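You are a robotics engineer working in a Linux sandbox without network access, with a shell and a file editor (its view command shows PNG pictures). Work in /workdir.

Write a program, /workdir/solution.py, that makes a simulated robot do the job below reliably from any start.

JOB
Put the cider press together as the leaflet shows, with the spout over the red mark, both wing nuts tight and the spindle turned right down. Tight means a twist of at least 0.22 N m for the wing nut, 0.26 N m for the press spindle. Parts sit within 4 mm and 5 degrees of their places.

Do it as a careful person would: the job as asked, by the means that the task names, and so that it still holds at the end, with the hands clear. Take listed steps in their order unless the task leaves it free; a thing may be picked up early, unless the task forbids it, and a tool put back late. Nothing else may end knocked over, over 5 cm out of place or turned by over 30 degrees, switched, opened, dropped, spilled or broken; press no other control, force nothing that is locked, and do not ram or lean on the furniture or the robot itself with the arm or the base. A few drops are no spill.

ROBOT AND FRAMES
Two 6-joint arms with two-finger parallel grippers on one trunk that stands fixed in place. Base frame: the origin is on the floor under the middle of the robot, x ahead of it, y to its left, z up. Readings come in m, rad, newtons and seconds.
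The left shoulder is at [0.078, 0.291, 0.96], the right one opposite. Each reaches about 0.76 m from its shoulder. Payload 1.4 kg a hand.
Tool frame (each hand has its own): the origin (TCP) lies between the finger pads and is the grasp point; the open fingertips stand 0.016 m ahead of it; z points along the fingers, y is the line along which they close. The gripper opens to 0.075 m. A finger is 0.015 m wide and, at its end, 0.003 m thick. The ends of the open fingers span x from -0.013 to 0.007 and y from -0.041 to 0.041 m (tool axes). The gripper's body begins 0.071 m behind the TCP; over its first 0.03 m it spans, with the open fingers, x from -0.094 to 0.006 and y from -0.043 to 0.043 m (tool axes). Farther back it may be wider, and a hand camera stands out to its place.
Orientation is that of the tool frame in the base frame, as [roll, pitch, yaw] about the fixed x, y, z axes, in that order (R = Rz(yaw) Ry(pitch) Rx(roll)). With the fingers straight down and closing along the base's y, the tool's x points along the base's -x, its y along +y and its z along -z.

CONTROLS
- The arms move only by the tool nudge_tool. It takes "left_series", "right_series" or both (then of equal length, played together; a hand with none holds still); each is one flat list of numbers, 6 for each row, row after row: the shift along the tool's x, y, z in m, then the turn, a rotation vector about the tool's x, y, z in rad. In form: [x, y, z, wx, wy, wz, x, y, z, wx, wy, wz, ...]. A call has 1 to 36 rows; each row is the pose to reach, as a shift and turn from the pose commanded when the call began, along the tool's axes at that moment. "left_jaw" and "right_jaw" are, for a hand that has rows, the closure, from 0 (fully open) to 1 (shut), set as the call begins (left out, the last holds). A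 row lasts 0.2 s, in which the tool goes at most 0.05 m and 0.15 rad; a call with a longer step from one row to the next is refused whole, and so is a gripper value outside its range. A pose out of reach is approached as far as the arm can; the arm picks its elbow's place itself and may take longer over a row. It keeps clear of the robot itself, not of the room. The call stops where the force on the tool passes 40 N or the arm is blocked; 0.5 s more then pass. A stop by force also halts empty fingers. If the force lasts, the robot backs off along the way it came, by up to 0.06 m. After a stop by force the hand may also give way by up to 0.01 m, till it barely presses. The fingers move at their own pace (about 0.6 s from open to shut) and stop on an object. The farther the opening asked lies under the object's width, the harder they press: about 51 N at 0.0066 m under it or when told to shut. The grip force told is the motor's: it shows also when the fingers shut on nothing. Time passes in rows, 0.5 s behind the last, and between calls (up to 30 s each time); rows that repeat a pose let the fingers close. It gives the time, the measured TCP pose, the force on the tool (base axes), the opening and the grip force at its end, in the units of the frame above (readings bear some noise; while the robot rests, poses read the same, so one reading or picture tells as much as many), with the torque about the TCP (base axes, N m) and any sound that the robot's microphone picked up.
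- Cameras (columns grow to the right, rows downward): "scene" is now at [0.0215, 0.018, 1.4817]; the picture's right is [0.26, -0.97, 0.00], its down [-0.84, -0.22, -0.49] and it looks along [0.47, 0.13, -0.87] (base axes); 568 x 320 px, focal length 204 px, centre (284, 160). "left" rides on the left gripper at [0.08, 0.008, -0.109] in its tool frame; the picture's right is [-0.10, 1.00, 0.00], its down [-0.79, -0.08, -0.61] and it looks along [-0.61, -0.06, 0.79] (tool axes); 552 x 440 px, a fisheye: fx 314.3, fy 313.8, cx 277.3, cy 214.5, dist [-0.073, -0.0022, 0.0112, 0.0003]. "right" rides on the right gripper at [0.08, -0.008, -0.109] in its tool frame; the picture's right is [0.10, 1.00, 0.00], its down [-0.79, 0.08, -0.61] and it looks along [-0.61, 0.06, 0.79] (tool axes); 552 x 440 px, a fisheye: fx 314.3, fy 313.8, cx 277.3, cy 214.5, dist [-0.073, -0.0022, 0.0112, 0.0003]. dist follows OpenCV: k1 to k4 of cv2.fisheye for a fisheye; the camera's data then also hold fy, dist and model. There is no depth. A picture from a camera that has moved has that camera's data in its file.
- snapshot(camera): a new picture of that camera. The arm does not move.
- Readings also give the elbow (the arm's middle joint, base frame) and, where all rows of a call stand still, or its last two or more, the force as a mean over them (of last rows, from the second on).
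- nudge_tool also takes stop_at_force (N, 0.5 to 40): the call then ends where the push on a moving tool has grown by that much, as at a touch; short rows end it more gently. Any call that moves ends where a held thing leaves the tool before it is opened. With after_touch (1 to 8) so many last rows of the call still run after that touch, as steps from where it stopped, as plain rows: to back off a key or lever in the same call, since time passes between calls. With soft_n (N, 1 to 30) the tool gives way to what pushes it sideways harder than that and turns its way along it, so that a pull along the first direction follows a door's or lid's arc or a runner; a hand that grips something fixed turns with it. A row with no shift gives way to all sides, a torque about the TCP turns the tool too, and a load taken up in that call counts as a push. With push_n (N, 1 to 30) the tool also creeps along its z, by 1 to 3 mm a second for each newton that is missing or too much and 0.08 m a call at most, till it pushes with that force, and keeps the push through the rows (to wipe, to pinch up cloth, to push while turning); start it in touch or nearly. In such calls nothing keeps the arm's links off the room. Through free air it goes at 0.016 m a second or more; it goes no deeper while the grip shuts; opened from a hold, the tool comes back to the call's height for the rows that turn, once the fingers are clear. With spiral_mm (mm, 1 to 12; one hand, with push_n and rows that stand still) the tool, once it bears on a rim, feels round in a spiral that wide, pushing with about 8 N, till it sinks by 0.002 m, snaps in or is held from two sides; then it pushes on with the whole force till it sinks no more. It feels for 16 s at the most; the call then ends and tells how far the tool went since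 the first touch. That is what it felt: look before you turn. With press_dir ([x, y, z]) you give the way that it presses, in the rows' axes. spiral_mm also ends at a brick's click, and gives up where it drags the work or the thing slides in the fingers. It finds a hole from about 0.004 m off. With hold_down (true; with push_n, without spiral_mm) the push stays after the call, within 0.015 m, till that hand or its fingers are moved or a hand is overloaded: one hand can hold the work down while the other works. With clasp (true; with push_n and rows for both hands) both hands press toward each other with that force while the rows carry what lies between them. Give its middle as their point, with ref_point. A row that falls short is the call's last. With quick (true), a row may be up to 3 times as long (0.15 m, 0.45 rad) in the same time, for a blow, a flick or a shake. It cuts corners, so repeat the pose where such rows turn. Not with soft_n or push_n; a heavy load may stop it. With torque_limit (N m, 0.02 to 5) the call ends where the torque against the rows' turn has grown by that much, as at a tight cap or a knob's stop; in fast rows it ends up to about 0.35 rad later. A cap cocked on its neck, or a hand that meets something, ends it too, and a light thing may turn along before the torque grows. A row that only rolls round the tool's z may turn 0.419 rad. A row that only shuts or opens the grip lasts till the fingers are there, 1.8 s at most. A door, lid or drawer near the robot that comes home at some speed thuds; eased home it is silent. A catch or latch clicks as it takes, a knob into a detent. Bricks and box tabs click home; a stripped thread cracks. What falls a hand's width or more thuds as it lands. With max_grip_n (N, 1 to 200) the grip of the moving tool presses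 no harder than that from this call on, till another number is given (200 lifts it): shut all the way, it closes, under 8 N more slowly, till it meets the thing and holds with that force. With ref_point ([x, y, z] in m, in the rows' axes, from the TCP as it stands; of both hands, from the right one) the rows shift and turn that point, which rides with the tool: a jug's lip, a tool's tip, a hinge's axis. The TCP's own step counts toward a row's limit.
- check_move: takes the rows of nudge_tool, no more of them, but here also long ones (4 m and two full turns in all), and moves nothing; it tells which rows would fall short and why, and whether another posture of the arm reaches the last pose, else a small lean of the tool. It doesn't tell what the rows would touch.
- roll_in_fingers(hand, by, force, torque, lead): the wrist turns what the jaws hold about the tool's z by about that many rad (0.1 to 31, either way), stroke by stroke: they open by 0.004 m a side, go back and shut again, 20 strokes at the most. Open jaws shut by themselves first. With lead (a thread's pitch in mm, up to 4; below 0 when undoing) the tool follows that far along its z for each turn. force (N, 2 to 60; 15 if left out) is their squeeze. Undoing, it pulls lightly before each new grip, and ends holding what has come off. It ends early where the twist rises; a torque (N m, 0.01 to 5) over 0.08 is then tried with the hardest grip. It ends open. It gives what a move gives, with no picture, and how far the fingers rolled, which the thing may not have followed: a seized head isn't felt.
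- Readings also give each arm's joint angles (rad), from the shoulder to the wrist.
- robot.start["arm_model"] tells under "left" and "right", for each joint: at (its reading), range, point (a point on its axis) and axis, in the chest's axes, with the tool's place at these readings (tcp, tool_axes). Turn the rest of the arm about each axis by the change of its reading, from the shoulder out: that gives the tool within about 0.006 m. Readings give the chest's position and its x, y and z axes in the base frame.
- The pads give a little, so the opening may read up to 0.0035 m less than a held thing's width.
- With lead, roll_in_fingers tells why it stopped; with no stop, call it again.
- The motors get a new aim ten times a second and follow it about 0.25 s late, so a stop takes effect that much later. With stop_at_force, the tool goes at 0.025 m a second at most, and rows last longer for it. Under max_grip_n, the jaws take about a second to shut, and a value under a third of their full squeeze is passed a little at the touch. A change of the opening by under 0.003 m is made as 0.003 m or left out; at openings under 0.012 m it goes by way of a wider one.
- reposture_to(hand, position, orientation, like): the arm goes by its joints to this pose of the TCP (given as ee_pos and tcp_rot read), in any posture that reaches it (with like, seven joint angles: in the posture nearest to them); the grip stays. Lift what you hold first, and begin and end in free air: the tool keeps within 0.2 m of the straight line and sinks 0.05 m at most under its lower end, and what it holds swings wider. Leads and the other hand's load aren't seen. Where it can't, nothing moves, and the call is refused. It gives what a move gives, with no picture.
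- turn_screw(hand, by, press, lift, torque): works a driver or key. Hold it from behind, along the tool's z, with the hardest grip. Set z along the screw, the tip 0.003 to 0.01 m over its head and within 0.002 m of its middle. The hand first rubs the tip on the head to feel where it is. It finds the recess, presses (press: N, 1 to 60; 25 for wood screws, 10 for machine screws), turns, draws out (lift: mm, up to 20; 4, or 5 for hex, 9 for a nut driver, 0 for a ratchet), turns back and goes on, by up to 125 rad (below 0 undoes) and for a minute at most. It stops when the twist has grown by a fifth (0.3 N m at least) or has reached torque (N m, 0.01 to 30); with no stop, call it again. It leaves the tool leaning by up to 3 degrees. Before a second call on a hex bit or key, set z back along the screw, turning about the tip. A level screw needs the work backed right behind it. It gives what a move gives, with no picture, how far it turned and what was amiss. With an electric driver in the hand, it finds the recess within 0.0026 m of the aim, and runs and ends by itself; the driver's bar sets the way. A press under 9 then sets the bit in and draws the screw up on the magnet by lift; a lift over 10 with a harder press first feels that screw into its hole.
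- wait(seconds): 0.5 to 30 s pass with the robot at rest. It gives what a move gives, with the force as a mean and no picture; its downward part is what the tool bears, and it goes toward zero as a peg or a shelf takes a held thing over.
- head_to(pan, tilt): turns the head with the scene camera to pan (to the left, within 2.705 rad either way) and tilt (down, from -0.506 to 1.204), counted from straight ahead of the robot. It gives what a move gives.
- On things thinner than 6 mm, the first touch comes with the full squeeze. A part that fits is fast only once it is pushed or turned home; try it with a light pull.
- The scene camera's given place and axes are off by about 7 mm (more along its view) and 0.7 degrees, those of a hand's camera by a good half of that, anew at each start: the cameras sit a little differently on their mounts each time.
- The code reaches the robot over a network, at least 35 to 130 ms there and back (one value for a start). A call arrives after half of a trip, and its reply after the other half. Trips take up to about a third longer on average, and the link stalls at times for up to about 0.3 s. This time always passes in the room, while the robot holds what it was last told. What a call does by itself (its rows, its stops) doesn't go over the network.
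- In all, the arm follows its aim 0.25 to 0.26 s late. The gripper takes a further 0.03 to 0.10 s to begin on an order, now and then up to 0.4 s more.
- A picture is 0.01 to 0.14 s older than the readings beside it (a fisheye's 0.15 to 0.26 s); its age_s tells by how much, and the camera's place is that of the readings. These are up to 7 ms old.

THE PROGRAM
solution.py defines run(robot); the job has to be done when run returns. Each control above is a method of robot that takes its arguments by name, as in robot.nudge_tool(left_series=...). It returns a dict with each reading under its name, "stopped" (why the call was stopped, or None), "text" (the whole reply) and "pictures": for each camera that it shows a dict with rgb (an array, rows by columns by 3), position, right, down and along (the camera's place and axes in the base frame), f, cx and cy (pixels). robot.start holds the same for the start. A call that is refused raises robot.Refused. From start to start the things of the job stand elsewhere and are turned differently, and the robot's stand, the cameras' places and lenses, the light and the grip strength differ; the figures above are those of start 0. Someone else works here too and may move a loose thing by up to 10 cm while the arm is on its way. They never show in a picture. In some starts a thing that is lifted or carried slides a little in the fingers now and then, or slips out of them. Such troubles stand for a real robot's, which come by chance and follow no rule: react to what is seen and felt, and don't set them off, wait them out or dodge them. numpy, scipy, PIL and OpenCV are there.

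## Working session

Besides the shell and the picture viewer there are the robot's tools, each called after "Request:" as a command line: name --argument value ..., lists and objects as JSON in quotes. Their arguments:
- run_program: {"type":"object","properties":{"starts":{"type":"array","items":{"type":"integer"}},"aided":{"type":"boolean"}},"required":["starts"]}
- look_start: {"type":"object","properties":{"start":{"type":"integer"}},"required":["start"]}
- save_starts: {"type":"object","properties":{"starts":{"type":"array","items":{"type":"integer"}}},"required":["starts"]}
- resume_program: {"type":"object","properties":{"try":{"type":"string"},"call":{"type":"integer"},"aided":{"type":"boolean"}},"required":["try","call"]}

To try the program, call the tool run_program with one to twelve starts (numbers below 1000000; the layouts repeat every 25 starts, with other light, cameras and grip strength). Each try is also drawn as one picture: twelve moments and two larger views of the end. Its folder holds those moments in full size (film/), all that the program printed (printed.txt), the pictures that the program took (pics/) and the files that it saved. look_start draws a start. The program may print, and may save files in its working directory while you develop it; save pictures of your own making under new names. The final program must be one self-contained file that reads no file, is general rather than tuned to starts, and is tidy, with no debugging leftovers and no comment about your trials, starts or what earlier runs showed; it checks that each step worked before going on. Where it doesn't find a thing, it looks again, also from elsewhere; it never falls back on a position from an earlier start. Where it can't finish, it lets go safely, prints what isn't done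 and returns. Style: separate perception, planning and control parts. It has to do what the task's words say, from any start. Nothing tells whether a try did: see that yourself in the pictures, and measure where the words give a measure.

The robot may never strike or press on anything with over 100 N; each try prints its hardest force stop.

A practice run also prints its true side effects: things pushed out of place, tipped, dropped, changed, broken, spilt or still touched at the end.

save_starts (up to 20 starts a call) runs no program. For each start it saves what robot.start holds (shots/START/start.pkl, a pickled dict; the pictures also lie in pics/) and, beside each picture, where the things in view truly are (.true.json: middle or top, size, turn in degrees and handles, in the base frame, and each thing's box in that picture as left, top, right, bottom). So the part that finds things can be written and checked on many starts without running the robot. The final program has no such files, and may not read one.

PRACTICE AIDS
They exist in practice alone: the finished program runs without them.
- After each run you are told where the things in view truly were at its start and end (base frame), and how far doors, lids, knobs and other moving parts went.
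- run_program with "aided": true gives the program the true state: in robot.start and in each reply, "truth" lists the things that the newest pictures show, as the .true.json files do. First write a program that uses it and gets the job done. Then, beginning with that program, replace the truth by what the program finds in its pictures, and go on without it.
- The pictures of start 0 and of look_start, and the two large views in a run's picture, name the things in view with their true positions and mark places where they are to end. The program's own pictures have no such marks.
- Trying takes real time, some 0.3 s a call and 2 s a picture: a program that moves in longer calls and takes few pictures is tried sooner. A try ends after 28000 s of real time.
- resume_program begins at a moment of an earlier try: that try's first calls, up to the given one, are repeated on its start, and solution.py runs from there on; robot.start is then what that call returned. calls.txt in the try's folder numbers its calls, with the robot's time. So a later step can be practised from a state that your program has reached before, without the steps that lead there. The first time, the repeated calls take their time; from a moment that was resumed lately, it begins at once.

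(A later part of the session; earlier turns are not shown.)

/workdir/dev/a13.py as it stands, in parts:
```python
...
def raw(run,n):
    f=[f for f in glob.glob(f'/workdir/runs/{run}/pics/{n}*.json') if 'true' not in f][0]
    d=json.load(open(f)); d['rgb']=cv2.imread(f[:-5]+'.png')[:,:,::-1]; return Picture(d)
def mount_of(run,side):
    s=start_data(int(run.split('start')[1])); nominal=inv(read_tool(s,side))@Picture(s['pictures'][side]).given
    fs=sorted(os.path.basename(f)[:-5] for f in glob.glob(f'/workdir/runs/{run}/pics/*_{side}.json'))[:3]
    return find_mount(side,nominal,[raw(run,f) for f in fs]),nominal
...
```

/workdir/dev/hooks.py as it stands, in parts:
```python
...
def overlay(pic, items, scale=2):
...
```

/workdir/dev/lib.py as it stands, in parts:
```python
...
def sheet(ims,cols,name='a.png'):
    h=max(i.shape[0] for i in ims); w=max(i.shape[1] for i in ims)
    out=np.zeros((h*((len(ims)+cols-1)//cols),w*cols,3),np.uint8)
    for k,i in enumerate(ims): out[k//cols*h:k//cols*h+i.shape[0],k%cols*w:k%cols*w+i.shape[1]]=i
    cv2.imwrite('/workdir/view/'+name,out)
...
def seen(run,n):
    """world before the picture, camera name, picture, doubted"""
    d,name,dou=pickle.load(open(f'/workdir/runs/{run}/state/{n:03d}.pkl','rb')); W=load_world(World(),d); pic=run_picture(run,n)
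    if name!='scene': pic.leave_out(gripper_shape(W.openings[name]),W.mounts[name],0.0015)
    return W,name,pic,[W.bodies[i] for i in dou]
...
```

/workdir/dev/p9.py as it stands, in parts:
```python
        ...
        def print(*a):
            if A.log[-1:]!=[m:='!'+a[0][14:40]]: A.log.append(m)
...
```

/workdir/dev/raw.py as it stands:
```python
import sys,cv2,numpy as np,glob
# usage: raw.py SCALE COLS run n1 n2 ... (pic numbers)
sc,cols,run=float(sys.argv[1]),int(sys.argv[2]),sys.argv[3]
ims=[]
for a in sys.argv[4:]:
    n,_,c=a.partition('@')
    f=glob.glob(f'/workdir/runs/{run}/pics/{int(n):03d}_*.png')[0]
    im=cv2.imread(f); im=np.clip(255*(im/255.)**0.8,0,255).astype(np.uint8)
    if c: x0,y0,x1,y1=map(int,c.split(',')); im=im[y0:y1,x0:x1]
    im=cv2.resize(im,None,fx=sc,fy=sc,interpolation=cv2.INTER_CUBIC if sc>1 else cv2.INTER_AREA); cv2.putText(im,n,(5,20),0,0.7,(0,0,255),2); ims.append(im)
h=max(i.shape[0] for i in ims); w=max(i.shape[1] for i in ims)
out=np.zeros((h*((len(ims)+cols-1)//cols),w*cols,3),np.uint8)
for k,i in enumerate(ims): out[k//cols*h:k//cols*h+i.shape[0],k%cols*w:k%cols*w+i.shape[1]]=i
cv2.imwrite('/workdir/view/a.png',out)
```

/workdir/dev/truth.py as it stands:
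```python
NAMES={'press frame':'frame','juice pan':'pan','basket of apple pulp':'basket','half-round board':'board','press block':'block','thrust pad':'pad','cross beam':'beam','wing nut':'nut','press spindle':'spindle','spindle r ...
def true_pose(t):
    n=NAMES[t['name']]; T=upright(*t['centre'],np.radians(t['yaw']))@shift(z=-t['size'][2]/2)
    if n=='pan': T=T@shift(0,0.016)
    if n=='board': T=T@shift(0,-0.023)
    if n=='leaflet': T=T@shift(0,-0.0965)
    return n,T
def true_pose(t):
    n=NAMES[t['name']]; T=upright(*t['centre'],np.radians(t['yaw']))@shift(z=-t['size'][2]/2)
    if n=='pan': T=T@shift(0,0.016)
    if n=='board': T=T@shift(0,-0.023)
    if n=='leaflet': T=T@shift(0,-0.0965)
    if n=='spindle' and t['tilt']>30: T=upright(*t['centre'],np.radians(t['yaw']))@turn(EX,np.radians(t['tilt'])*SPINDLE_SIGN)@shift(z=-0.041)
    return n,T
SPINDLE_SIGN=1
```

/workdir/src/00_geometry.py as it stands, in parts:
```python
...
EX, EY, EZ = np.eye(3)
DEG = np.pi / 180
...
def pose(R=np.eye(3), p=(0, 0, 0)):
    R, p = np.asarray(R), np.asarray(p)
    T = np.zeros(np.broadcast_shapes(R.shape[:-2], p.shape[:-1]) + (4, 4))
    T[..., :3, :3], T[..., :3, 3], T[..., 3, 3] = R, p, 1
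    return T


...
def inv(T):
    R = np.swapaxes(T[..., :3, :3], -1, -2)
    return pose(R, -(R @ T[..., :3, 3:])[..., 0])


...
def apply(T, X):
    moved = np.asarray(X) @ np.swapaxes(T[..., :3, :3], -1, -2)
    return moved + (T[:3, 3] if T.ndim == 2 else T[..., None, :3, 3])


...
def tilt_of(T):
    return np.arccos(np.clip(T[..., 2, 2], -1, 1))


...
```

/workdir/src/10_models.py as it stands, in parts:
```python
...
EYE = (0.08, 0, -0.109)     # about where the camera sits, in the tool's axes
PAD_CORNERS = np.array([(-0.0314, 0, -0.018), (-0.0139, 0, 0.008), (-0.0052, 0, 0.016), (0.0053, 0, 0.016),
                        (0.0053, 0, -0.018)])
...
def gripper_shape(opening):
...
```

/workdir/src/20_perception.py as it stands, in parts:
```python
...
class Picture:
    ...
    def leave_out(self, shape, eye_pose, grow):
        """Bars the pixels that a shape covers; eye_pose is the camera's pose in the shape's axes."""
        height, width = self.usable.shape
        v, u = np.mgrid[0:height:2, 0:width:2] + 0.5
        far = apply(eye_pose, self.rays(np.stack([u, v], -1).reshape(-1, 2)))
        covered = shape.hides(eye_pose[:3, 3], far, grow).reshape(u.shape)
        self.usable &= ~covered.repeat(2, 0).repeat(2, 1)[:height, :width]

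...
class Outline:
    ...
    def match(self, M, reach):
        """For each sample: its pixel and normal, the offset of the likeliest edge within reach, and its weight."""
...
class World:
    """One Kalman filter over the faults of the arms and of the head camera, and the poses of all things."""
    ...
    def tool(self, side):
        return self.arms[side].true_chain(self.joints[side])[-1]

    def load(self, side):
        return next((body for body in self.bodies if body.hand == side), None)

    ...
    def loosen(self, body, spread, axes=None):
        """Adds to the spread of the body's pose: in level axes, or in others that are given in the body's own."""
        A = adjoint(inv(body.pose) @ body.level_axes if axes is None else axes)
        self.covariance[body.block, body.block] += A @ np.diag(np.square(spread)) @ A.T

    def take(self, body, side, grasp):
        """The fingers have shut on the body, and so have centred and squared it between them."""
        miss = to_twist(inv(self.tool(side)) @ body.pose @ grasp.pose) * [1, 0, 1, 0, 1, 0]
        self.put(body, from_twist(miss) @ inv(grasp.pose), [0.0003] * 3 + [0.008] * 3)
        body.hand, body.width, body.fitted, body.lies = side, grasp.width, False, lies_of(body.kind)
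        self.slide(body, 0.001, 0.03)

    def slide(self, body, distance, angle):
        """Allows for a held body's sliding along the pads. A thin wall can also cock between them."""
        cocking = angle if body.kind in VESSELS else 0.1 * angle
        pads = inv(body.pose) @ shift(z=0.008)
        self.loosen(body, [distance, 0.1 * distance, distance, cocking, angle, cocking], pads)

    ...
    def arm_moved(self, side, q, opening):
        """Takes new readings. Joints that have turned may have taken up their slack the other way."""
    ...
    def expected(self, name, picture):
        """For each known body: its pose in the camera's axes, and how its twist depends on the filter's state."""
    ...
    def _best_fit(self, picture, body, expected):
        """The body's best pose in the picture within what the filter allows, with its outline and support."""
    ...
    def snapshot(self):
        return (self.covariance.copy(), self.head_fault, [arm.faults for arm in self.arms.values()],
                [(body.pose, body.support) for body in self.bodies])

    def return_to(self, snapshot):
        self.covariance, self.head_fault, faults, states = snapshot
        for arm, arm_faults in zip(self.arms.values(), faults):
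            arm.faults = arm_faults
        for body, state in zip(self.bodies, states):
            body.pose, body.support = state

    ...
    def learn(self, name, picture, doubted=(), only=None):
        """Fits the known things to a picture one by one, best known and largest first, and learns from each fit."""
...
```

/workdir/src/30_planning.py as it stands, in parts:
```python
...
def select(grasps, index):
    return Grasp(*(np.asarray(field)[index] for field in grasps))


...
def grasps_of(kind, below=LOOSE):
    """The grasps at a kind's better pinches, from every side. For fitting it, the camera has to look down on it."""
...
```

View /workdir/view/a.png

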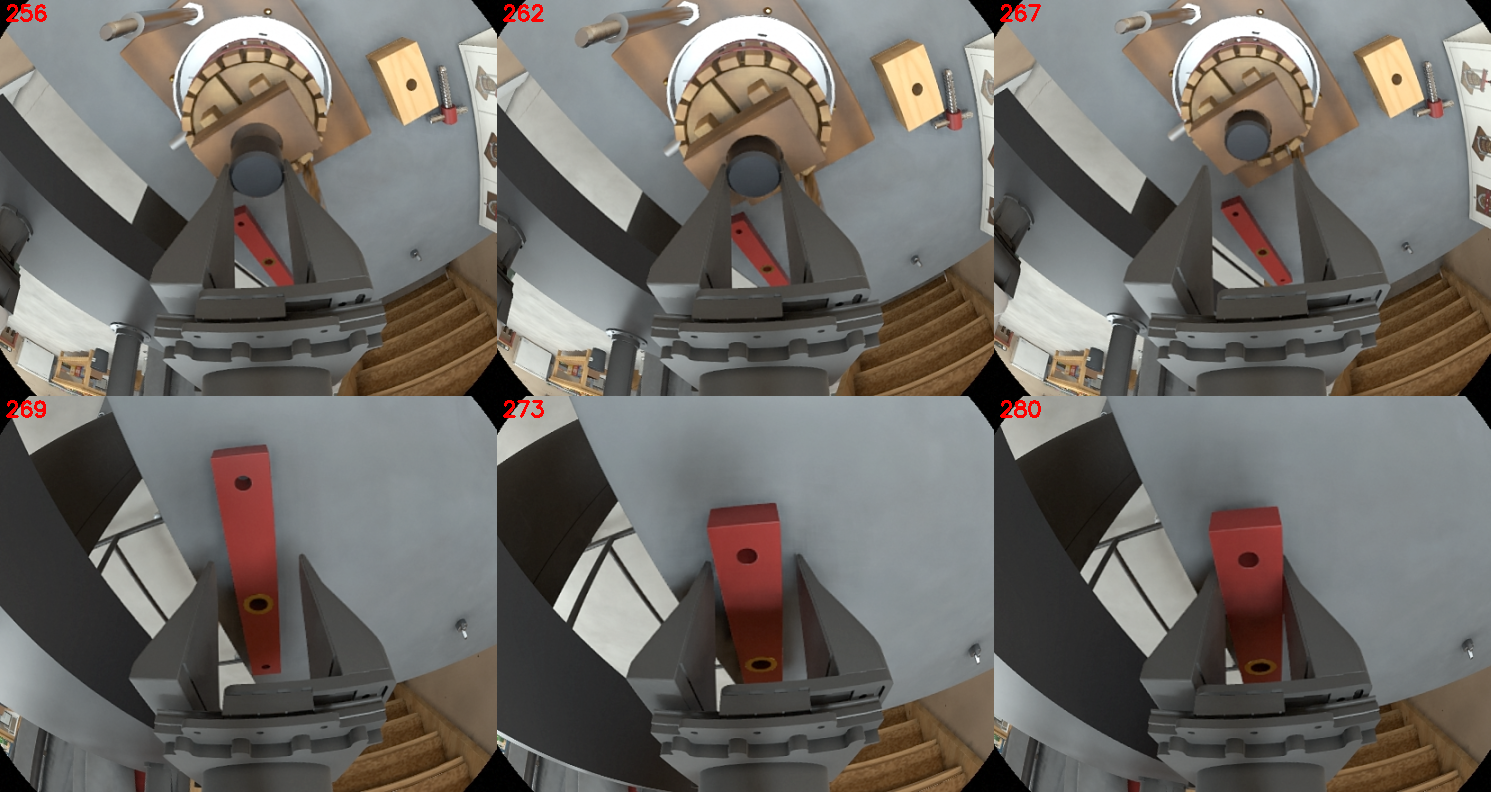

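```bash
cd /workdir && cat dev/hooks.py; cat dev/full.py; cat dev/w.sh; grep -n "beam" runs/036_start221/log.txt | head -20 | cut -c1-220
```

```text
# ---- dev hooks: logging, overlays, state dumps
import pickle, os, time, traceback
np.set_printoptions(precision=1, suppress=True, linewidth=200)
exec(open('/workdir/dev/truth.py').read())
LOGF = open('log.txt', 'w', buffering=1)
_print = print
def log(*a): _print(*a, file=LOGF)
def print(*a):
    log('PRINT', *a)
    if not str(a[0]).startswith('Trying'): _print(str(a[0])[:150])
T0 = time.time()
def overlay(pic, items, scale=2):
    im = np.clip(255 * (pic.rgb[:, :, ::-1] / 255.) ** 0.75, 0, 255).astype(np.uint8)
    im = cv2.resize(im, None, fx=scale, fy=scale, interpolation=cv2.INTER_CUBIC)
    for i, (shape, M) in enumerate(items):
        o = Outline(pic, shape, M, items[:i] + items[i + 1:])
        if not len(o): continue
        px, n, off, w = o.match(M, 1.5)
        for p, ww in zip((px + 0.5) * scale - 0.5, w):
            u, v = int(round(p[0])), int(round(p[1]))
            im[max(v - 1, 0):v + 1, max(u - 1, 0):u + 1] = (0, 255, 0) if ww > 0.3 else (255, 0, 255)
    return im
SEEN = {}
class Spy:
    def __init__(s, robot, n=0): s.r = robot; s.start = robot.start; s.Refused = robot.Refused; s.n = n; s.truth = None; s.t = 0; s.verbose = False
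    def __getattr__(s, name):
        def call(**k):
            r = getattr(s.r, name)(**k); s.n += 1; s.t = r.get('time', s.t)
            if name == 'snapshot': s.truth = r.get('truth'); s.last = r; SEEN.update({(t['name'], tuple(np.round(t['centre'], 2))): t for t in s.truth or [] if t['name'] in NAMES})
            side = 'left' if 'left_series' in k or k.get('hand') == 'left' else 'right'
            if name in ('nudge_tool', 'roll_in_fingers'):
                rows = np.array(k.get(side + '_series', [0] * 6)).reshape(-1, 6)
                o = {a.replace(side + '_', ''): (round(b, 2) if isinstance(b, float) else b) for a, b in k.items() if 'series' not in a and a != 'press_dir'}
                extra = [l for l in r['text'].split('\n') if not l.startswith(('left', 'right', 'time', 'chest', 'head'))]
                log(f"#{s.n} {s.t:.0f}s {side[0]} n{len(rows)}", rows[-1, :3] * 1e3, rows[-1, 3:] / DEG, o or '', 'F', np.array(r[side + '_force']).round().astype(int), 'M', r[side + '_moment'], 'w', round(r[side + '_gripper_width'] * 1e3, 1), (r['stopped'] or '')[:60], r.get('sound') or '', [e[:80] for e in extra if not e.startswith('stopped')] or '')
            if s.verbose and name != 'snapshot': log('   TEXT', r['text'][:0], {k: v for k, v in r.items() if not k.startswith(('left_', 'right_', 'chest', 'head', 'time', 'text', 'pictures', 'truth')) and v})
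            return r
        return call
os.makedirs('ov', exist_ok=True); os.makedirs('state', exist_ok=True)
SPY = None
def dump_world(W): return dict(faults={s: a.faults for s, a in W.arms.items()}, mounts=W.mounts, joints=W.joints, openings=W.openings, head=W.head_fault, cov=W.covariance.astype(np.float64), bodies=[{k: v for k, v in vars(b).items() if k != 'shape'} for b in W.bodies])
def load_world(W, d):
    for s, a in W.arms.items(): a.faults = d['faults'][s]
    W.mounts, W.joints, W.openings, W.head_fault, W.covariance = d['mounts'], d['joints'], d['openings'], d['head'], np.pad(d['cov'], (0, len(W.covariance) - len(d['cov'])))
    for b, v in zip(W.bodies, d['bodies']): vars(b).update(v)
_observe = World.observe
def observe(W, name, picture, doubted=()):
    only = doubted
    before = {b: W.place_of(b) for b in W.known()}; t = time.process_time()
    pickle.dump((dump_world(W), name, [W.bodies.index(b) for b in only or []]), open(f'state/{SPY.n:03d}.pkl', 'wb'))
    _observe(W, name, picture, only)
    log(f'  see#{SPY.n}', ' '.join(f"{b.kind[:3]}{'*' * bool(b.hand)}{b.support:.2f}" + (f"({gap(before[b], W.place_of(b))[0] * 1e3:.1f}mm,{gap(before[b], W.place_of(b))[1] / DEG:.1f})" if b.hand or gap(before[b], W.place_of(b))[0] > 0.001 else '') for b in W.known() if b.support is not None), f'{time.process_time() - t:.1f}s')
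    cv2.imwrite(f'ov/{SPY.n:03d}.jpg', overlay(picture, [(b.shape, M) for b, (M, _) in W.expected(name, picture).items()])[:700], [cv2.IMWRITE_JPEG_QUALITY, 88])
World.observe = observe
def truth_report(W, kinds):
    tr = SPY.truth or []
    for t in tr:
        if NAMES.get(t['name']) in kinds and t['tilt'] < 30:
            n, T = true_pose(t); b = min(W.all(n), key=lambda b: gap(W.place_of(b), T)[0]); F = [true_pose(u)[1] for u in tr if u['name'] == 'press frame'] or [W['frame'].pose]
            log('  TRUE', n, 'in frame', (inv(F[0]) @ T)[:3, 3] * 1e3, round(yaw_of(inv(F[0]) @ T) / DEG), 'tilt', t['tilt'], 'est', (inv(W['frame'].pose) @ W.place_of(b))[:3, 3] * 1e3, round(yaw_of(inv(W['frame'].pose) @ W.place_of(b)) / DEG))
def save(A, tag):
    pickle.dump((dump_world(A.world), {s: {k: v.usable if k == 'field' else v for k, v in vars(h).items() if k in ('aim', 'reading', 'nominal_mount', 'opening', 'force', 'moment', 'field')} for s, h in A.hands.items()}, A.world.ground, SPY.n, getattr(A, 'extra', None)), open(f'state/{tag}.pkl', 'wb'))
    log('== saved', tag, 'call', SPY.n)
def restore(robot, path):
    global SPY
    w, hands, table, n, extra = pickle.load(open(path, 'rb'))
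    SPY = Spy(robot, n); SPY.start = pickle.load(open('/workdir/shots/0/start.pkl', 'rb'))
    A = Assembly(SPY); load_world(A.world, w); A.world.ground = table; A.extra = extra
    for s, h in A.hands.items():
        h.field.usable = hands[s].pop('field', h.field.usable); vars(h).update(hands[s])
    return A
def begin(robot):
    global SPY
    SPY = Spy(robot)
    return Assembly(SPY)
def rel(A, b):
    T = inv(A.world['frame'].pose) @ A.world.place_of(b); return f"{(T[:3, 3] * 1e3).round(1)} yaw {yaw_of(T) / DEG:.0f} tilt {tilt_of(T) / DEG:.1f}"
def true_rel(A, b):
    tr = [true_pose(t) for t in SPY.truth or [] if t['name'] in NAMES]; F = [T for n, T in tr if n == 'frame'] or [A.world['frame'].pose]
    mine = [T for n, T in tr if n == b.kind]
    if not mine or b.pose is None: return ''
    T = inv(F[0]) @ min(mine, key=lambda T: gap(T, A.world.place_of(b))[0]); return f"TRUE {(T[:3, 3] * 1e3).round().astype(int)} yaw {yaw_of(T) / DEG:.0f} tilt {tilt_of(T) / DEG:.0f}"
def traced(cls, name, show):
    f = getattr(cls, name)
    def g(s, *a, **k):
        t = time.process_time()
        try: r = f(s, *a, **k)
        except Trouble as e: log(f'!! {name}: {e}'); raise
        text = show(s, r, *a)
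        if text: log(f'> {name}', text, f'({time.process_time() - t:.0f}s)' if cls is not Assembly and time.process_time() - t > 1.5 else '')
        return r
    setattr(cls, name, g)
def gtext(side, g, T=np.eye(4)): return f'{side[0]} w{g.width * 1e3:.0f} lean {180 - tilt_of(T @ g.pose) / DEG:.0f}'
traced(Planner, 'transfer', lambda s, r, b, *a: b.kind + ' ' + (gtext(r.side, r.grasp, b.pose) + f' final {r.final}' if r else 'NONE'))
traced(Planner, 'righting', lambda s, r, b: f'{b.kind} from {tilt_of(b.pose) / DEG:.0f} ' + (gtext(r.side, r.grasp, b.pose) + f' to {tilt_of(r.goal) / DEG:.0f}' if r else 'NONE'))
traced(Planner, 'stroke', lambda s, r, b, *a: gtext(r[0], r[1]) + f' run {r[2] / DEG:.0f}')
traced(Route, 'find', lambda s, r: '')
traced(Assembly, 'line_up', lambda s, r, h, b, *a: rel(s, b))
traced(Assembly, 'enters', lambda s, r, h, b, *a: f'{r} ' + rel(s, b))
traced(Assembly, 'let_go', lambda s, r, h, b, *a: f'{b.kind} ' + rel(s, b) + ' ' + true_rel(s, b))
traced(Assembly, 'see_screw', lambda s, r, h, b, *a: rel(s, b) + ' ' + true_rel(s, b))
traced(Assembly, 'twist', lambda s, r, h, b, *a: f'{r[0] / DEG:.0f} of {a[0] / DEG:.0f} limit {a[2]} firm {r[1]}')
traced(Assembly, 'keep_at', lambda s, r, task, b, *a: (save(s, f'fit{s.world.bodies.index(b)}'), f'{b.kind} done at {SPY.t:.0f}s real {time.time() - T0:.0f} cpu {time.process_time():.0f}')[1] if task == s.fit else '')
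def htext(r, b):
    if not r: return b.kind + ' NONE'
    D = r.way[-1]; m = apply(b.pose, b.shape.middle)
    return b.kind + ' ' + gtext(r.side, r.grasp, b.pose) + f" c{r.grasp.cost:.1f} {'hop' if r.way[1, 2, 3] > 0.01 else 'drag'} {(apply(D, m) - m) * 1e3} {yaw_of(D) / DEG:.1f}"
traced(Planner, 'haul', lambda s, r, b, *a: htext(r, b))
traced(Planner, 'handle', lambda s, r, b: b.kind + ' ' + (gtext(r[0], r[1], b.pose) if r else 'NONE'))
traced(Assembly, 'shift_home', lambda s, r, h, b, m: '')
traced(Assembly, 'inspect', lambda s, r, b: f'{b.kind} ' + rel(s, b) + ' ' + true_rel(s, b))
traced(Assembly, 'straighten', lambda s, r, l, b: f'{b.kind} {r} ' + rel(s, b) + ' ' + true_rel(s, b))
traced(Assembly, 'centred', lambda s, r, h, b, *a: f'{r} ' + rel(s, b))
traced(Planner, 'hemmed', lambda s, r, *a: 'yes' if r else '')
traced(Planner, 'barred', lambda s, r, b: b.kind if r else '')
traced(Assembly, 'haul', lambda s, r, b, h: f'{b.kind} ' + rel(s, b) + ' ' + true_rel(s, b))
traced(Assembly, 'screw_down', lambda s, r, b: f'{r}')
def codes(W): return ''.join('.' if b.pose is None else b.kind[0].upper() if b.sure else b.kind[0] for b in W.bodies[:-1])
traced(Finder, 'search', lambda s, r, n, p: f'#{SPY.n} {n} {codes(s.world)} {(p.pose[:3, 3] * 100).round().astype(int)}')
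traced(Assembly, 'survey', lambda s, r, *a: (save(s, f'survey{SPY.n}'), f'done at {SPY.t:.0f}s real {time.time() - T0:.0f} cpu {time.process_time():.0f}')[1])
def restore_at(robot, run, saved, n):
    """resume at call n - 1, where n is a snapshot's number; the commanded pose is taken to be the reading"""
    A = restore(robot, f'/workdir/runs/{run}/state/{saved}.pkl'); SPY.n = n - 1
    d, name, _ = pickle.load(open(f'/workdir/runs/{run}/state/{n:03d}.pkl', 'rb')); load_world(A.world, d); A.busy = name
    for h in A.hands.values(): h._read(robot.start); h.aim = h.reading
    return A


def run(robot):
    try: begin(robot).build()
    except Exception: log(traceback.format_exc()); print(traceback.format_exc()[-150:])
    import resource; log('rss', resource.getrusage(0).ru_maxrss // 1024)
#!/bin/bash
# w.sh run from to : the log between two call numbers
awk -v a=$2 -v b=$3 '/^#[0-9]+/{n=substr($1,2)+0} n>=a&&n<=b' /workdir/runs/$1/log.txt | sed 's/  */ /g; s/\[ /[/g; s/ \]/]/g; s/ M \[[^]]*\]//; s/\. / /g; s/\.\]/]/g' | cut -c1-${4:-150}
307:> transfer beam r w32 lean 45 final True 
372:> let_go beam [  61.6 -125.9    0.2] yaw 0 tilt 0.2 TRUE [  58 -126    0] yaw 178 tilt 0 
373:> transfer beam l w32 lean 22 final True 
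400:> let_go beam [  0.3  -0.  182.4] yaw -0 tilt 0.1 TRUE [  1  -1 182] yaw -180 tilt 0 
402:> keep_at beam done at 522s real 772 cpu 131 
```

```bash
cd /workdir && cat > dev/a15.py <<'E'
# support of the expected body at the approach view and at the grasp view, from the dev logs
import glob,re,collections,numpy as np
S=collections.defaultdict(list); T=collections.defaultdict(list); H=collections.defaultdict(list)
for f in sorted(glob.glob('/workdir/runs/03[0146]_start*/log.txt')+glob.glob('/workdir/runs/029_start*/log.txt')):
    L=open(f).read().split('\n')
    for i,l in enumerate(L):
        m=re.match(r'> (transfer|haul|righting) (\w+) (from \d+ )?[lr] ',l)
        if m:
            k=m.group(2); n=0
            for j in range(i+1,min(i+25,len(L))):
                if L[j].startswith('> ') and not L[j].startswith(('> hemmed','> find')): break
                if L[j].startswith('  see'):
                    v=[float(x) for x in re.findall(k[:3]+r'\*?(\d\.\d\d)',L[j])]
                    bad=L[j+1].startswith(('!!','PRINT'))
                    if v and k not in('nut','board') or len(v)==1: [S,T,H][n][k].append((max(v),bad,f[14:17]+'_'+f[23:26],L[j].split()[0]))
                    n+=1
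                    if bad or n==3: break
for name,D in (('approach',S),('grasp',T),('held',H)):
    print(name)
    for k,v in D.items():
        g=sorted(x for x in v if not x[1]); print(' ',k,len(g),'low:',[(x[0],x[2],x[3][4:]) for x in g[:3]],np.percentile([x[0] for x in g],[5,25,50]).round(2),'bad:',sorted(x[0] for x in v if x[1])[-6:])
E
python dev/a15.py
```

```text
approach
  pan 64 low: [(0.35, '030_167', '33'), (0.35, '036_241', '48'), (0.37, '034_218', '25')] [0.4  0.56 0.58] bad: [0.0, 0.0, 0.0, 0.06, 0.08, 0.33]
  spindle 146 low: [(0.33, '031_197', '798'), (0.34, '034_211', '56'), (0.36, '036_223', '717')] [0.38 0.45 0.5 ] bad: [0.41, 0.47, 0.48, 0.53, 0.53, 0.55]
  basket 61 low: [(0.52, '029_168', '89'), (0.53, '029_152', '76'), (0.53, '036_242', '53')] [0.54 0.57 0.6 ] bad: [0.09, 0.09]
  board 76 low: [(0.54, '029_168', '143'), (0.63, '034_218', '144'), (0.64, '031_183', '116')] [0.66 0.72 0.75] bad: [0.04, 0.07]
  block 82 low: [(0.6, '031_198', '159'), (0.63, '031_179', '191'), (0.65, '030_173', '274')] [0.66 0.77 0.82] bad: [0.02, 0.05, 0.06, 0.07, 0.1, 0.2]
  pad 53 low: [(0.53, '030_161', '327'), (0.59, '030_160', '234'), (0.65, '030_161', '313')] [0.65 0.7  0.75] bad: []
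  beam 63 low: [(0.68, '029_171', '231'), (0.71, '029_168', '340'), (0.71, '029_169', '275')] [0.75 0.84 0.86] bad: [0.87]
  nut 93 low: [(0.35, '036_221', '672'), (0.35, '036_221', '684'), (0.39, '029_169', '545')] [0.45 0.55 0.61] bad: [0.17, 0.18, 0.2, 0.21, 0.22, 0.22]
grasp
  pan 62 low: [(0.29, '036_241', '53'), (0.47, '030_155', '33'), (0.49, '030_165', '35')] [0.5  0.54 0.56] bad: [0.33]
  spindle 145 low: [(0.31, '031_197', '802'), (0.32, '034_207', '638'), (0.32, '036_236', '66')] [0.35 0.45 0.5 ] bad: [0.32]
  basket 61 low: [(0.44, '036_242', '56'), (0.46, '030_167', '133'), (0.46, '036_223', '72')] [0.47 0.55 0.58] bad: []
  board 93 low: [(0.36, '030_151', '109'), (0.36, '031_189', '135'), (0.51, '034_217', '243')] [0.56 0.65 0.69] bad: []
  block 82 low: [(0.58, '034_217', '310'), (0.65, '031_179', '194'), (0.67, '030_173', '254')] [0.68 0.76 0.8 ] bad: []
  pad 53 low: [(0.54, '031_183', '253'), (0.55, '030_160', '237'), (0.58, '030_161', '317')] [0.58 0.63 0.67] bad: []
  beam 63 low: [(0.52, '029_168', '343'), (0.55, '029_171', '234'), (0.58, '036_221', '254')] [0.6  0.74 0.81] bad: []
  nut 102 low: [(0.34, '036_221', '675'), (0.35, '036_221', '700'), (0.37, '036_221', '687')] [0.47 0.54 0.6 ] bad: []
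held
  pan 62 low: [(0.42, '030_173', '41'), (0.46, '029_163', '46'), (0.47, '029_152', '36')] [0.48 0.52 0.56] bad: []
  spindle 129 low: [(0.35, '031_186', '43'), (0.37, '031_197', '796'), (0.4, '029_152', '74')] [0.42 0.47 0.52] bad: [0.12, 0.15, 0.19, 0.22, 0.27, 0.33]
  basket 60 low: [(0.48, '029_152', '83'), (0.49, '034_217', '90'), (0.5, '036_242', '64')] [0.51 0.57 0.6 ] bad: []
  board 87 low: [(0.54, '029_168', '177'), (0.55, '029_163', '136'), (0.57, '031_189', '139')] [0.64 0.7  0.75] bad: []
  block 81 low: [(0.68, '029_163', '166'), (0.68, '029_163', '175'), (0.68, '030_173', '281')] [0.69 0.75 0.78] bad: [0.82]
  pad 52 low: [(0.52, '030_161', '335'), (0.53, '031_186', '268'), (0.54, '031_190', '231')] [0.56 0.65 0.71] bad: []
  beam 61 low: [(0.6, '029_171', '238'), (0.63, '029_168', '347'), (0.63, '036_221', '258')] [0.64 0.74 0.83] bad: []
  nut 99 low: [(0.36, '029_169', '553'), (0.39, '036_221', '682'), (0.43, '034_219', '537')] [0.46 0.54 0.59] bad: []
```

```bash
cd /workdir && cat > dev/a16.py <<'E'
# how well does a thing that was shifted still fit at the approach view?
exec(open('/workdir/dev/lib.py').read())
import re,collections
R=collections.defaultdict(list)
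for f in sorted(glob.glob('/workdir/runs/03[46]_start*/log.txt')):
    L=open(f).read().split('\n'); run=f.split('/')[3]
    for i,l in enumerate(L):
        m=re.match(r'> (transfer|haul|righting) (\w+) (from \d+ )?[lr] ',l)
        if m and m.group(2) in sys.argv[1:]:
            s=next((x for x in L[i+1:i+8] if x.startswith('  see')),None)
            if not s: continue
            n=int(s.split()[0][4:]); row=[]
            W,name,pic,dou=seen(run,n)
            if not dou: continue
            b=dou[0]; kept=W.snapshot(); T=b.pose
            ax=dict(beam=EX,block=EY,board=EX,spindle=EZ,nut=EX)[b.kind]
            for d in (0,0.02,-0.02,0.03,-0.03,0.06,-0.06,0.1,-0.1):
                W.return_to(kept); W.covariance=W.covariance.copy(); b.pose=pose(p=d*(T[:3,:3]@ax)*[1,1,0])@T
                W.learn(name,pic,dou); row.append(b.support or 0)
            R[b.kind].append(row); print(run,n,b.kind,np.round(row,2))
for k,v in R.items(): print(k,np.max(v,0).round(2),np.min(v,0)[0])
E
python dev/a16.py beam block | tail -50
```

```text
034_start213 186 block [0.83 0.85 0.83 0.29 0.39 0.12 0.13 0.03 0.06]
034_start213 228 beam [0.87 0.86 0.86 0.38 0.42 0.35 0.36 0.38 0.64]
034_start217 270 block [0.83 0.83 0.83 0.37 0.28 0.2  0.17 0.19 0.14]
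034_start217 288 block [0.87 0.87 0.87 0.29 0.27 0.17 0.16 0.04 0.14]
034_start217 307 block [0.85 0.85 0.85 0.85 0.52 0.19 0.24 0.11 0.27]
034_start217 372 beam [0.91 0.91 0.91 0.49 0.38 0.41 0.32 0.56 0.35]
034_start218 289 block [0.76 0.76 0.75 0.6  0.36 0.18 0.18 0.08 0.04]
034_start218 301 block [0.76 0.77 0.77 0.25 0.22 0.14 0.11 0.08 0.11]
034_start218 369 beam [0.86 0.86 0.86 0.42 0.52 0.36 0.44 0.32 0.42]
034_start219 210 block [0.85 0.85 0.85 0.37 0.26 0.15 0.1  0.06 0.12]
034_start219 271 beam [0.79 0.72 0.74 0.43 0.47 0.36 0.32 0.36 0.31]
034_start219 285 beam [0.86 0.84 0.83 0.52 0.37 0.42 0.32 0.46 0.31]
034_start219 300 beam [0.91 0.9  0.91 0.48 0.5  0.33 0.41 0.32 0.45]
034_start219 371 beam [0.89 0.89 0.89 0.4  0.88 0.36 0.38 0.33 0.56]
036_start220 151 block [0.84 0.86 0.86 0.39 0.26 0.15 0.15 0.07 0.07]
036_start220 193 beam [0.87 0.87 0.87 0.4  0.45 0.38 0.4  0.66 0.55]
036_start220 206 beam [0.86 0.86 0.85 0.42 0.49 0.38 0.43 0.66 0.46]
036_start221 180 block [0.84 0.84 0.84 0.36 0.33 0.13 0.21 0.2  0.13]
036_start221 199 block [0.81 0.81 0.81 0.32 0.43 0.15 0.16 0.1  0.11]
036_start221 250 beam [0.75 0.74 0.75 0.53 0.53 0.41 0.34 0.43 0.38]
036_start221 306 beam [0.8  0.8  0.81 0.4  0.51 0.36 0.43 0.3  0.48]
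036_start223 176 block [0.2  0.22 0.15 0.22 0.13 0.19 0.1  0.21 0.07]
036_start223 183 block [0.66 0.33 0.51 0.22 0.29 0.18 0.27 0.1  0.18]
036_start223 200 block [0.86 0.87 0.86 0.38 0.36 0.21 0.34 0.21 0.18]
036_start223 212 block [0.75 0.75 0.74 0.36 0.4  0.21 0.45 0.07 0.5 ]
036_start223 260 beam [0.91 0.91 0.91 0.47 0.91 0.34 0.41 0.33 0.55]
036_start224 173 block [0.81 0.81 0.81 0.37 0.33 0.14 0.13 0.16 0.06]
036_start224 192 block [0.88 0.87 0.87 0.24 0.87 0.12 0.13 0.05 0.02]
036_start224 240 beam [0.88 0.88 0.88 0.46 0.43 0.41 0.39 0.45 0.49]
036_start226 191 block [0.05 0.04 0.05 0.03 0.1  0.03 0.84 0.11 0.84]
036_start226 198 block [0.86 0.86 0.86 0.32 0.26 0.12 0.17 0.03 0.09]
036_start226 249 beam [0.88 0.87 0.87 0.42 0.46 0.39 0.36 0.43 0.58]
036_start234 192 block [0.75 0.72 0.77 0.16 0.24 0.12 0.2  0.15 0.03]
036_start234 205 block [0.78 0.77 0.79 0.38 0.36 0.17 0.12 0.03 0.12]
036_start234 245 beam [0.85 0.85 0.85 0.42 0.45 0.38 0.4  0.66 0.43]
036_start234 261 beam [0.83 0.82 0.82 0.51 0.51 0.42 0.31 0.44 0.35]
036_start234 288 beam [0.84 0.45 0.83 0.4  0.41 0.35 0.35 0.59 0.63]
036_start235 154 block [0.84 0.85 0.85 0.37 0.37 0.14 0.13 0.07 0.11]
036_start235 216 beam [0.89 0.89 0.89 0.39 0.48 0.36 0.41 0.37 0.44]
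036_start236 267 block [0.75 0.75 0.75 0.27 0.32 0.14 0.2  0.09 0.41]
036_start236 332 beam [0.82 0.8  0.83 0.47 0.8  0.34 0.45 0.32 0.43]
036_start241 207 block [0.88 0.88 0.88 0.21 0.85 0.11 0.15 0.11 0.02]
036_start241 264 beam [0.71 0.85 0.45 0.74 0.43 0.32 0.4  0.32 0.48]
036_start241 268 beam [0.9  0.9  0.9  0.47 0.89 0.34 0.41 0.33 0.59]
036_start241 287 beam [0.91 0.91 0.91 0.43 0.44 0.4  0.41 0.55 0.45]
036_start242 175 block [0.8  0.36 0.36 0.36 0.39 0.17 0.18 0.18 0.17]
036_start242 192 block [0.86 0.85 0.85 0.4  0.33 0.16 0.27 0.12 0.28]
036_start242 247 beam [0.91 0.91 0.91 0.9  0.39 0.4  0.33 0.62 0.34]
block [0.88 0.88 0.88 0.85 0.87 0.24 0.84 0.55 0.84] 0.017210393726208344
beam [0.91 0.91 0.91 0.9  0.91 0.43 0.45 0.67 0.68] 0.7114398414754892
```

```bash
cd /workdir && python dev/raw.py 3 4 037_start230 579@215,110,345,240 587@215,110,345,240 589@215,110,345,240 593@215,110,345,240; cp view/a.png view/b.png; python dev/raw.py 3 4 037_start230 516@215,120,345,230 518@215,120,345,230 520@215,120,345,230 530@215,120,345,230 534@215,120,345,230 536@215,120,345,230 538@215,120,345,230  540@215,120,345,230 542@215,120,345,230; python - <<'E'
import json,glob,numpy as np
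for n in (574,579,587,589,593,512,514,516,518,520,522,524,528,530,534,536,538,540,542):
    d=json.load(open([f for f in glob.glob(f'/workdir/runs/037_start230/pics/{n}_*.json') if 'true' not in f][0])); print(n,np.round(d['position'],4),np.round(d['along'],3))
E
```

```text
574 [ 0.4798 -0.0259  0.9439] [ 0.058  0.161 -0.985]
579 [0.4748 0.0024 0.9186] [ 0.059  0.182 -0.982]
587 [0.4729 0.0073 0.9371] [ 0.052  0.129 -0.99 ]
589 [0.4918 0.0631 1.1133] [ 0.075  0.168 -0.983]
593 [0.4936 0.0577 1.104 ] [ 0.068  0.192 -0.979]
512 [0.4142 0.1953 0.9883] [ 0.607 -0.793 -0.049]
514 [0.4131 0.196  0.988 ] [ 0.608 -0.792 -0.048]
516 [0.4145 0.1962 0.9838] [ 0.606 -0.795 -0.035]
518 [0.4146 0.1942 0.9838] [ 0.604 -0.796 -0.042]
520 [0.4144 0.1933 0.9849] [ 0.605 -0.794 -0.053]
522 [0.4161 0.1927 0.9992] [ 0.608 -0.793 -0.046]
524 [0.3892 0.1652 0.9773] [ 0.779 -0.614  0.13 ]
528 [0.3897 0.1666 0.967 ] [ 0.787 -0.602  0.134]
530 [0.3899 0.1669 0.9658] [ 0.79  -0.598  0.133]
534 [0.3896 0.1674 0.9644] [ 0.788 -0.601  0.133]
536 [0.3906 0.167  0.9617] [ 0.787 -0.6    0.142]
538 [0.5171 0.2245 0.9612] [-0.12  -0.988  0.099]
540 [0.5168 0.2273 0.9611] [-0.12  -0.988  0.098]
542 [0.5161 0.2264 0.9603] [-0.122 -0.987  0.101]
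```

View /workdir/view/b.png

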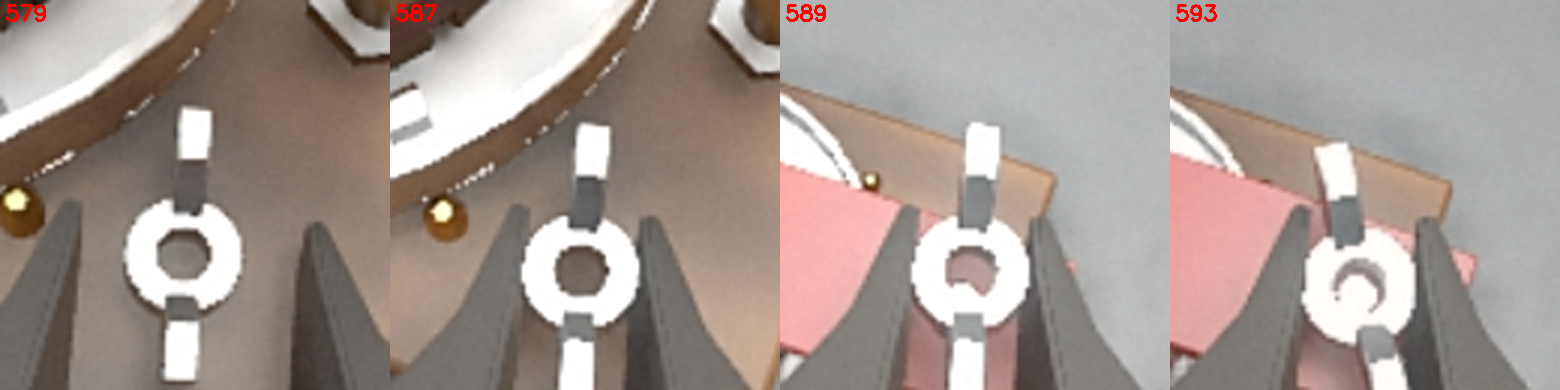

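View /workdir/view/a.png

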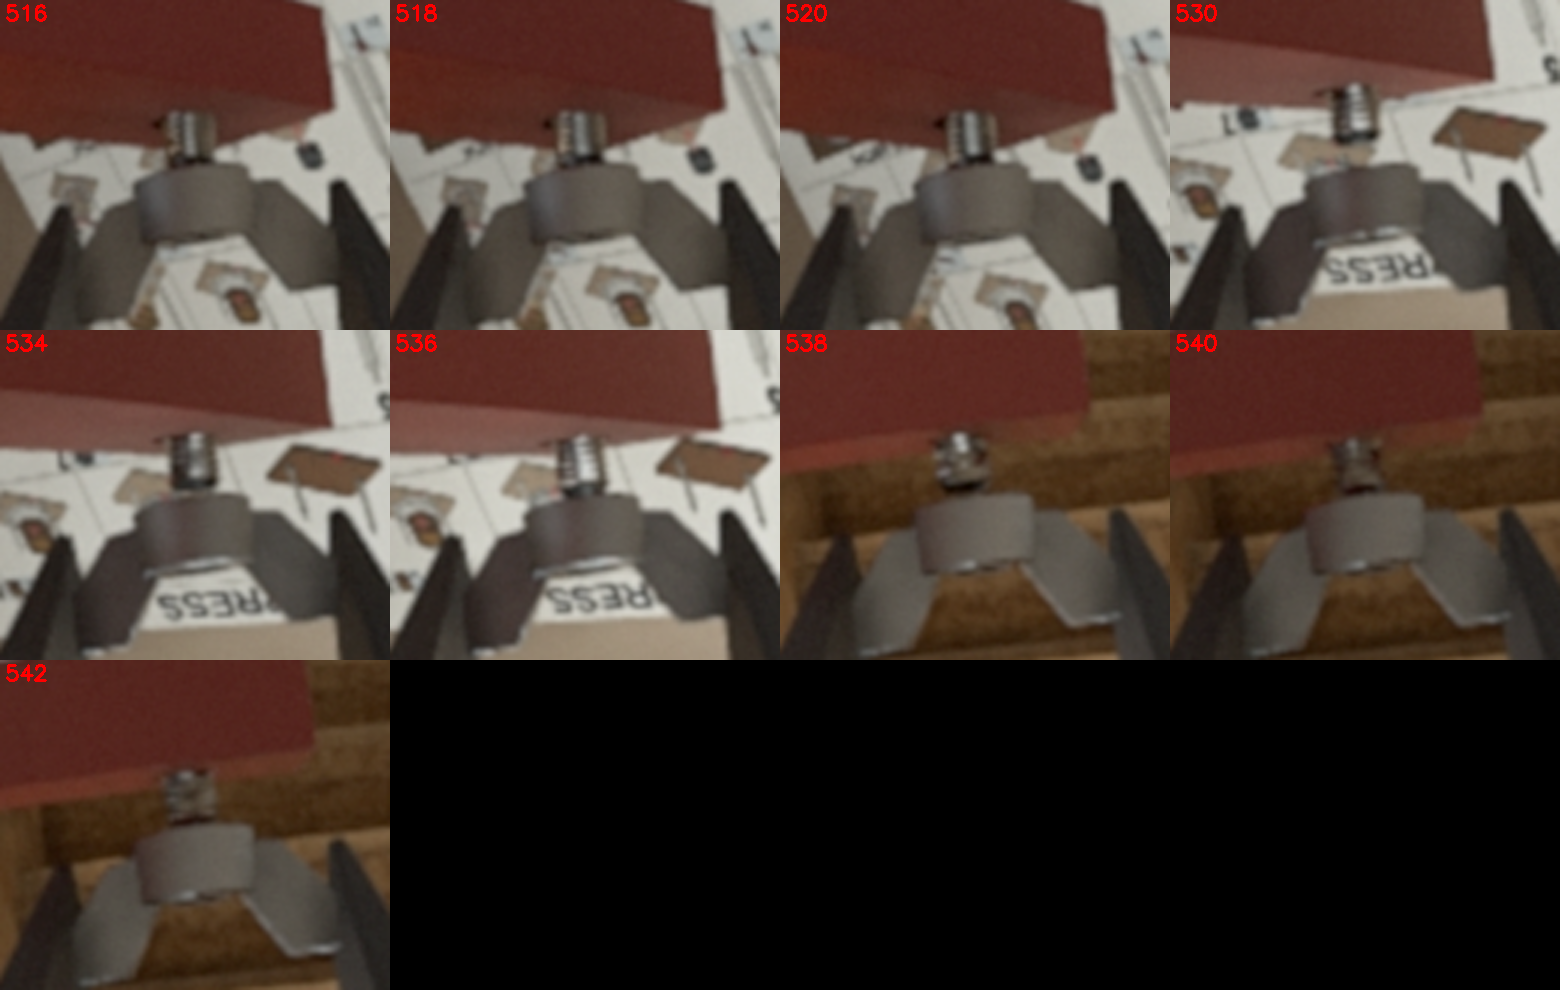

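```bash
cd /workdir && cat > dev/a17.py <<'E'
__name__='x'
exec(open('/workdir/dev/a13.py').read())
run='037_start230'; mount,nom=mount_of(run,'right'); print(mount[:3,3]-nom[:3,3])
ims=[]
for n,op in (('579',0.034),('587',0.017),('589',0.017),('593',0.017)):
    pic=raw(run,n); pic.leave_out(gripper_shape(op),mount,0.0015)
    G=grasps_of('nut'); G=select(G,G.width<0.02); best=[]
    W=World(); W.mounts['right']=mount; W.arm_moved('right',np.array([0,0.2,1.5,1,1.5,0]),op); b=W['nut']
    for i in np.flatnonzero((abs(tilt_of(G.pose)/DEG-142)<12)&(apply(G.pose,[EYE])[:,0,2]>0.13)&(G.pose[:,1,1]>0)):
        b.hand=None; b.pose=W.tool('right')@inv(G.pose[i]); W.take(b,'right',select(G,i)); W.slide(b,0.003,0.06); W.loosen(b,[0.0005]*3+[0.03]*3,np.eye(4))
        M,o,s=W._best_fit(pic,b,W.expected('right',pic)); best.append((s,i,M))
    best.sort(key=lambda x:-x[0])
    for s,i,M in best[:3]:
        T=mount@M; tool=pic.given@inv(nom)
        print(n,round(s,2),'pinch point in tool',apply(T,[0,0,0.0055])*1e3,'lowest pad corner over nut bottom',apply(inv(T),PAD_CORNERS)[:,2].min()*1e3,'nut in world',(tool@T)[:3,3],tilt_of(tool@T)/DEG)
    ims.append(overlay(pic,[(b.shape,best[0][2])],3,(215,110,345,240)))
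sheet(ims,4)
E
python dev/a17.py
```

```text
[-0.001 -0.001  0.003]
579 0.77 pinch point in tool [-4.038 -0.934 16.304] lowest pad corner over nut bottom 4.182529543647395 nut in world [0.479 0.038 0.767] 2.6617630962671424
579 0.77 pinch point in tool [-3.95  -0.952 16.126] lowest pad corner over nut bottom 3.949214314688436 nut in world [0.479 0.038 0.767] 2.384961112273875
579 0.72 pinch point in tool [-4.037 -0.857 17.264] lowest pad corner over nut bottom 5.758035195218201 nut in world [0.479 0.04  0.766] 8.953006067895585
587 0.71 pinch point in tool [-5.514  0.334 14.123] lowest pad corner over nut bottom 3.658645925266839 nut in world [0.478 0.033 0.784] 2.896378373441309
587 0.7 pinch point in tool [-5.439  0.454 14.112] lowest pad corner over nut bottom 3.7153865948400604 nut in world [0.478 0.033 0.784] 3.2357728851872087
587 0.7 pinch point in tool [-5.315  0.242 14.169] lowest pad corner over nut bottom 3.958325306013184 nut in world [0.478 0.033 0.784] 1.442937504029052
589 0.66 pinch point in tool [-4.228  0.17  12.936] lowest pad corner over nut bottom 2.549551869040543 nut in world [0.5   0.095 0.963] 6.4718643603355055
589 0.64 pinch point in tool [-5.409  0.322 13.732] lowest pad corner over nut bottom 3.145582631134337 nut in world [0.501 0.094 0.962] 4.05320380863235
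589 0.64 pinch point in tool [-4.303  0.092 13.221] lowest pad corner over nut bottom 2.7796829429871557 nut in world [0.5   0.095 0.963] 7.551834969805489
593 0.67 pinch point in tool [-6.986  0.135 12.731] lowest pad corner over nut bottom 4.290574010790606 nut in world [0.501 0.091 0.953] 5.658550883320957
593 0.67 pinch point in tool [-6.331  0.111 12.179] lowest pad corner over nut bottom 3.318570042481709 nut in world [0.501 0.091 0.954] 7.569270960652446
593 0.67 pinch point in tool [-6.541  0.108 12.161] lowest pad corner over nut bottom 3.5309124109855916 nut in world [0.501 0.091 0.954] 6.217657055326228
```

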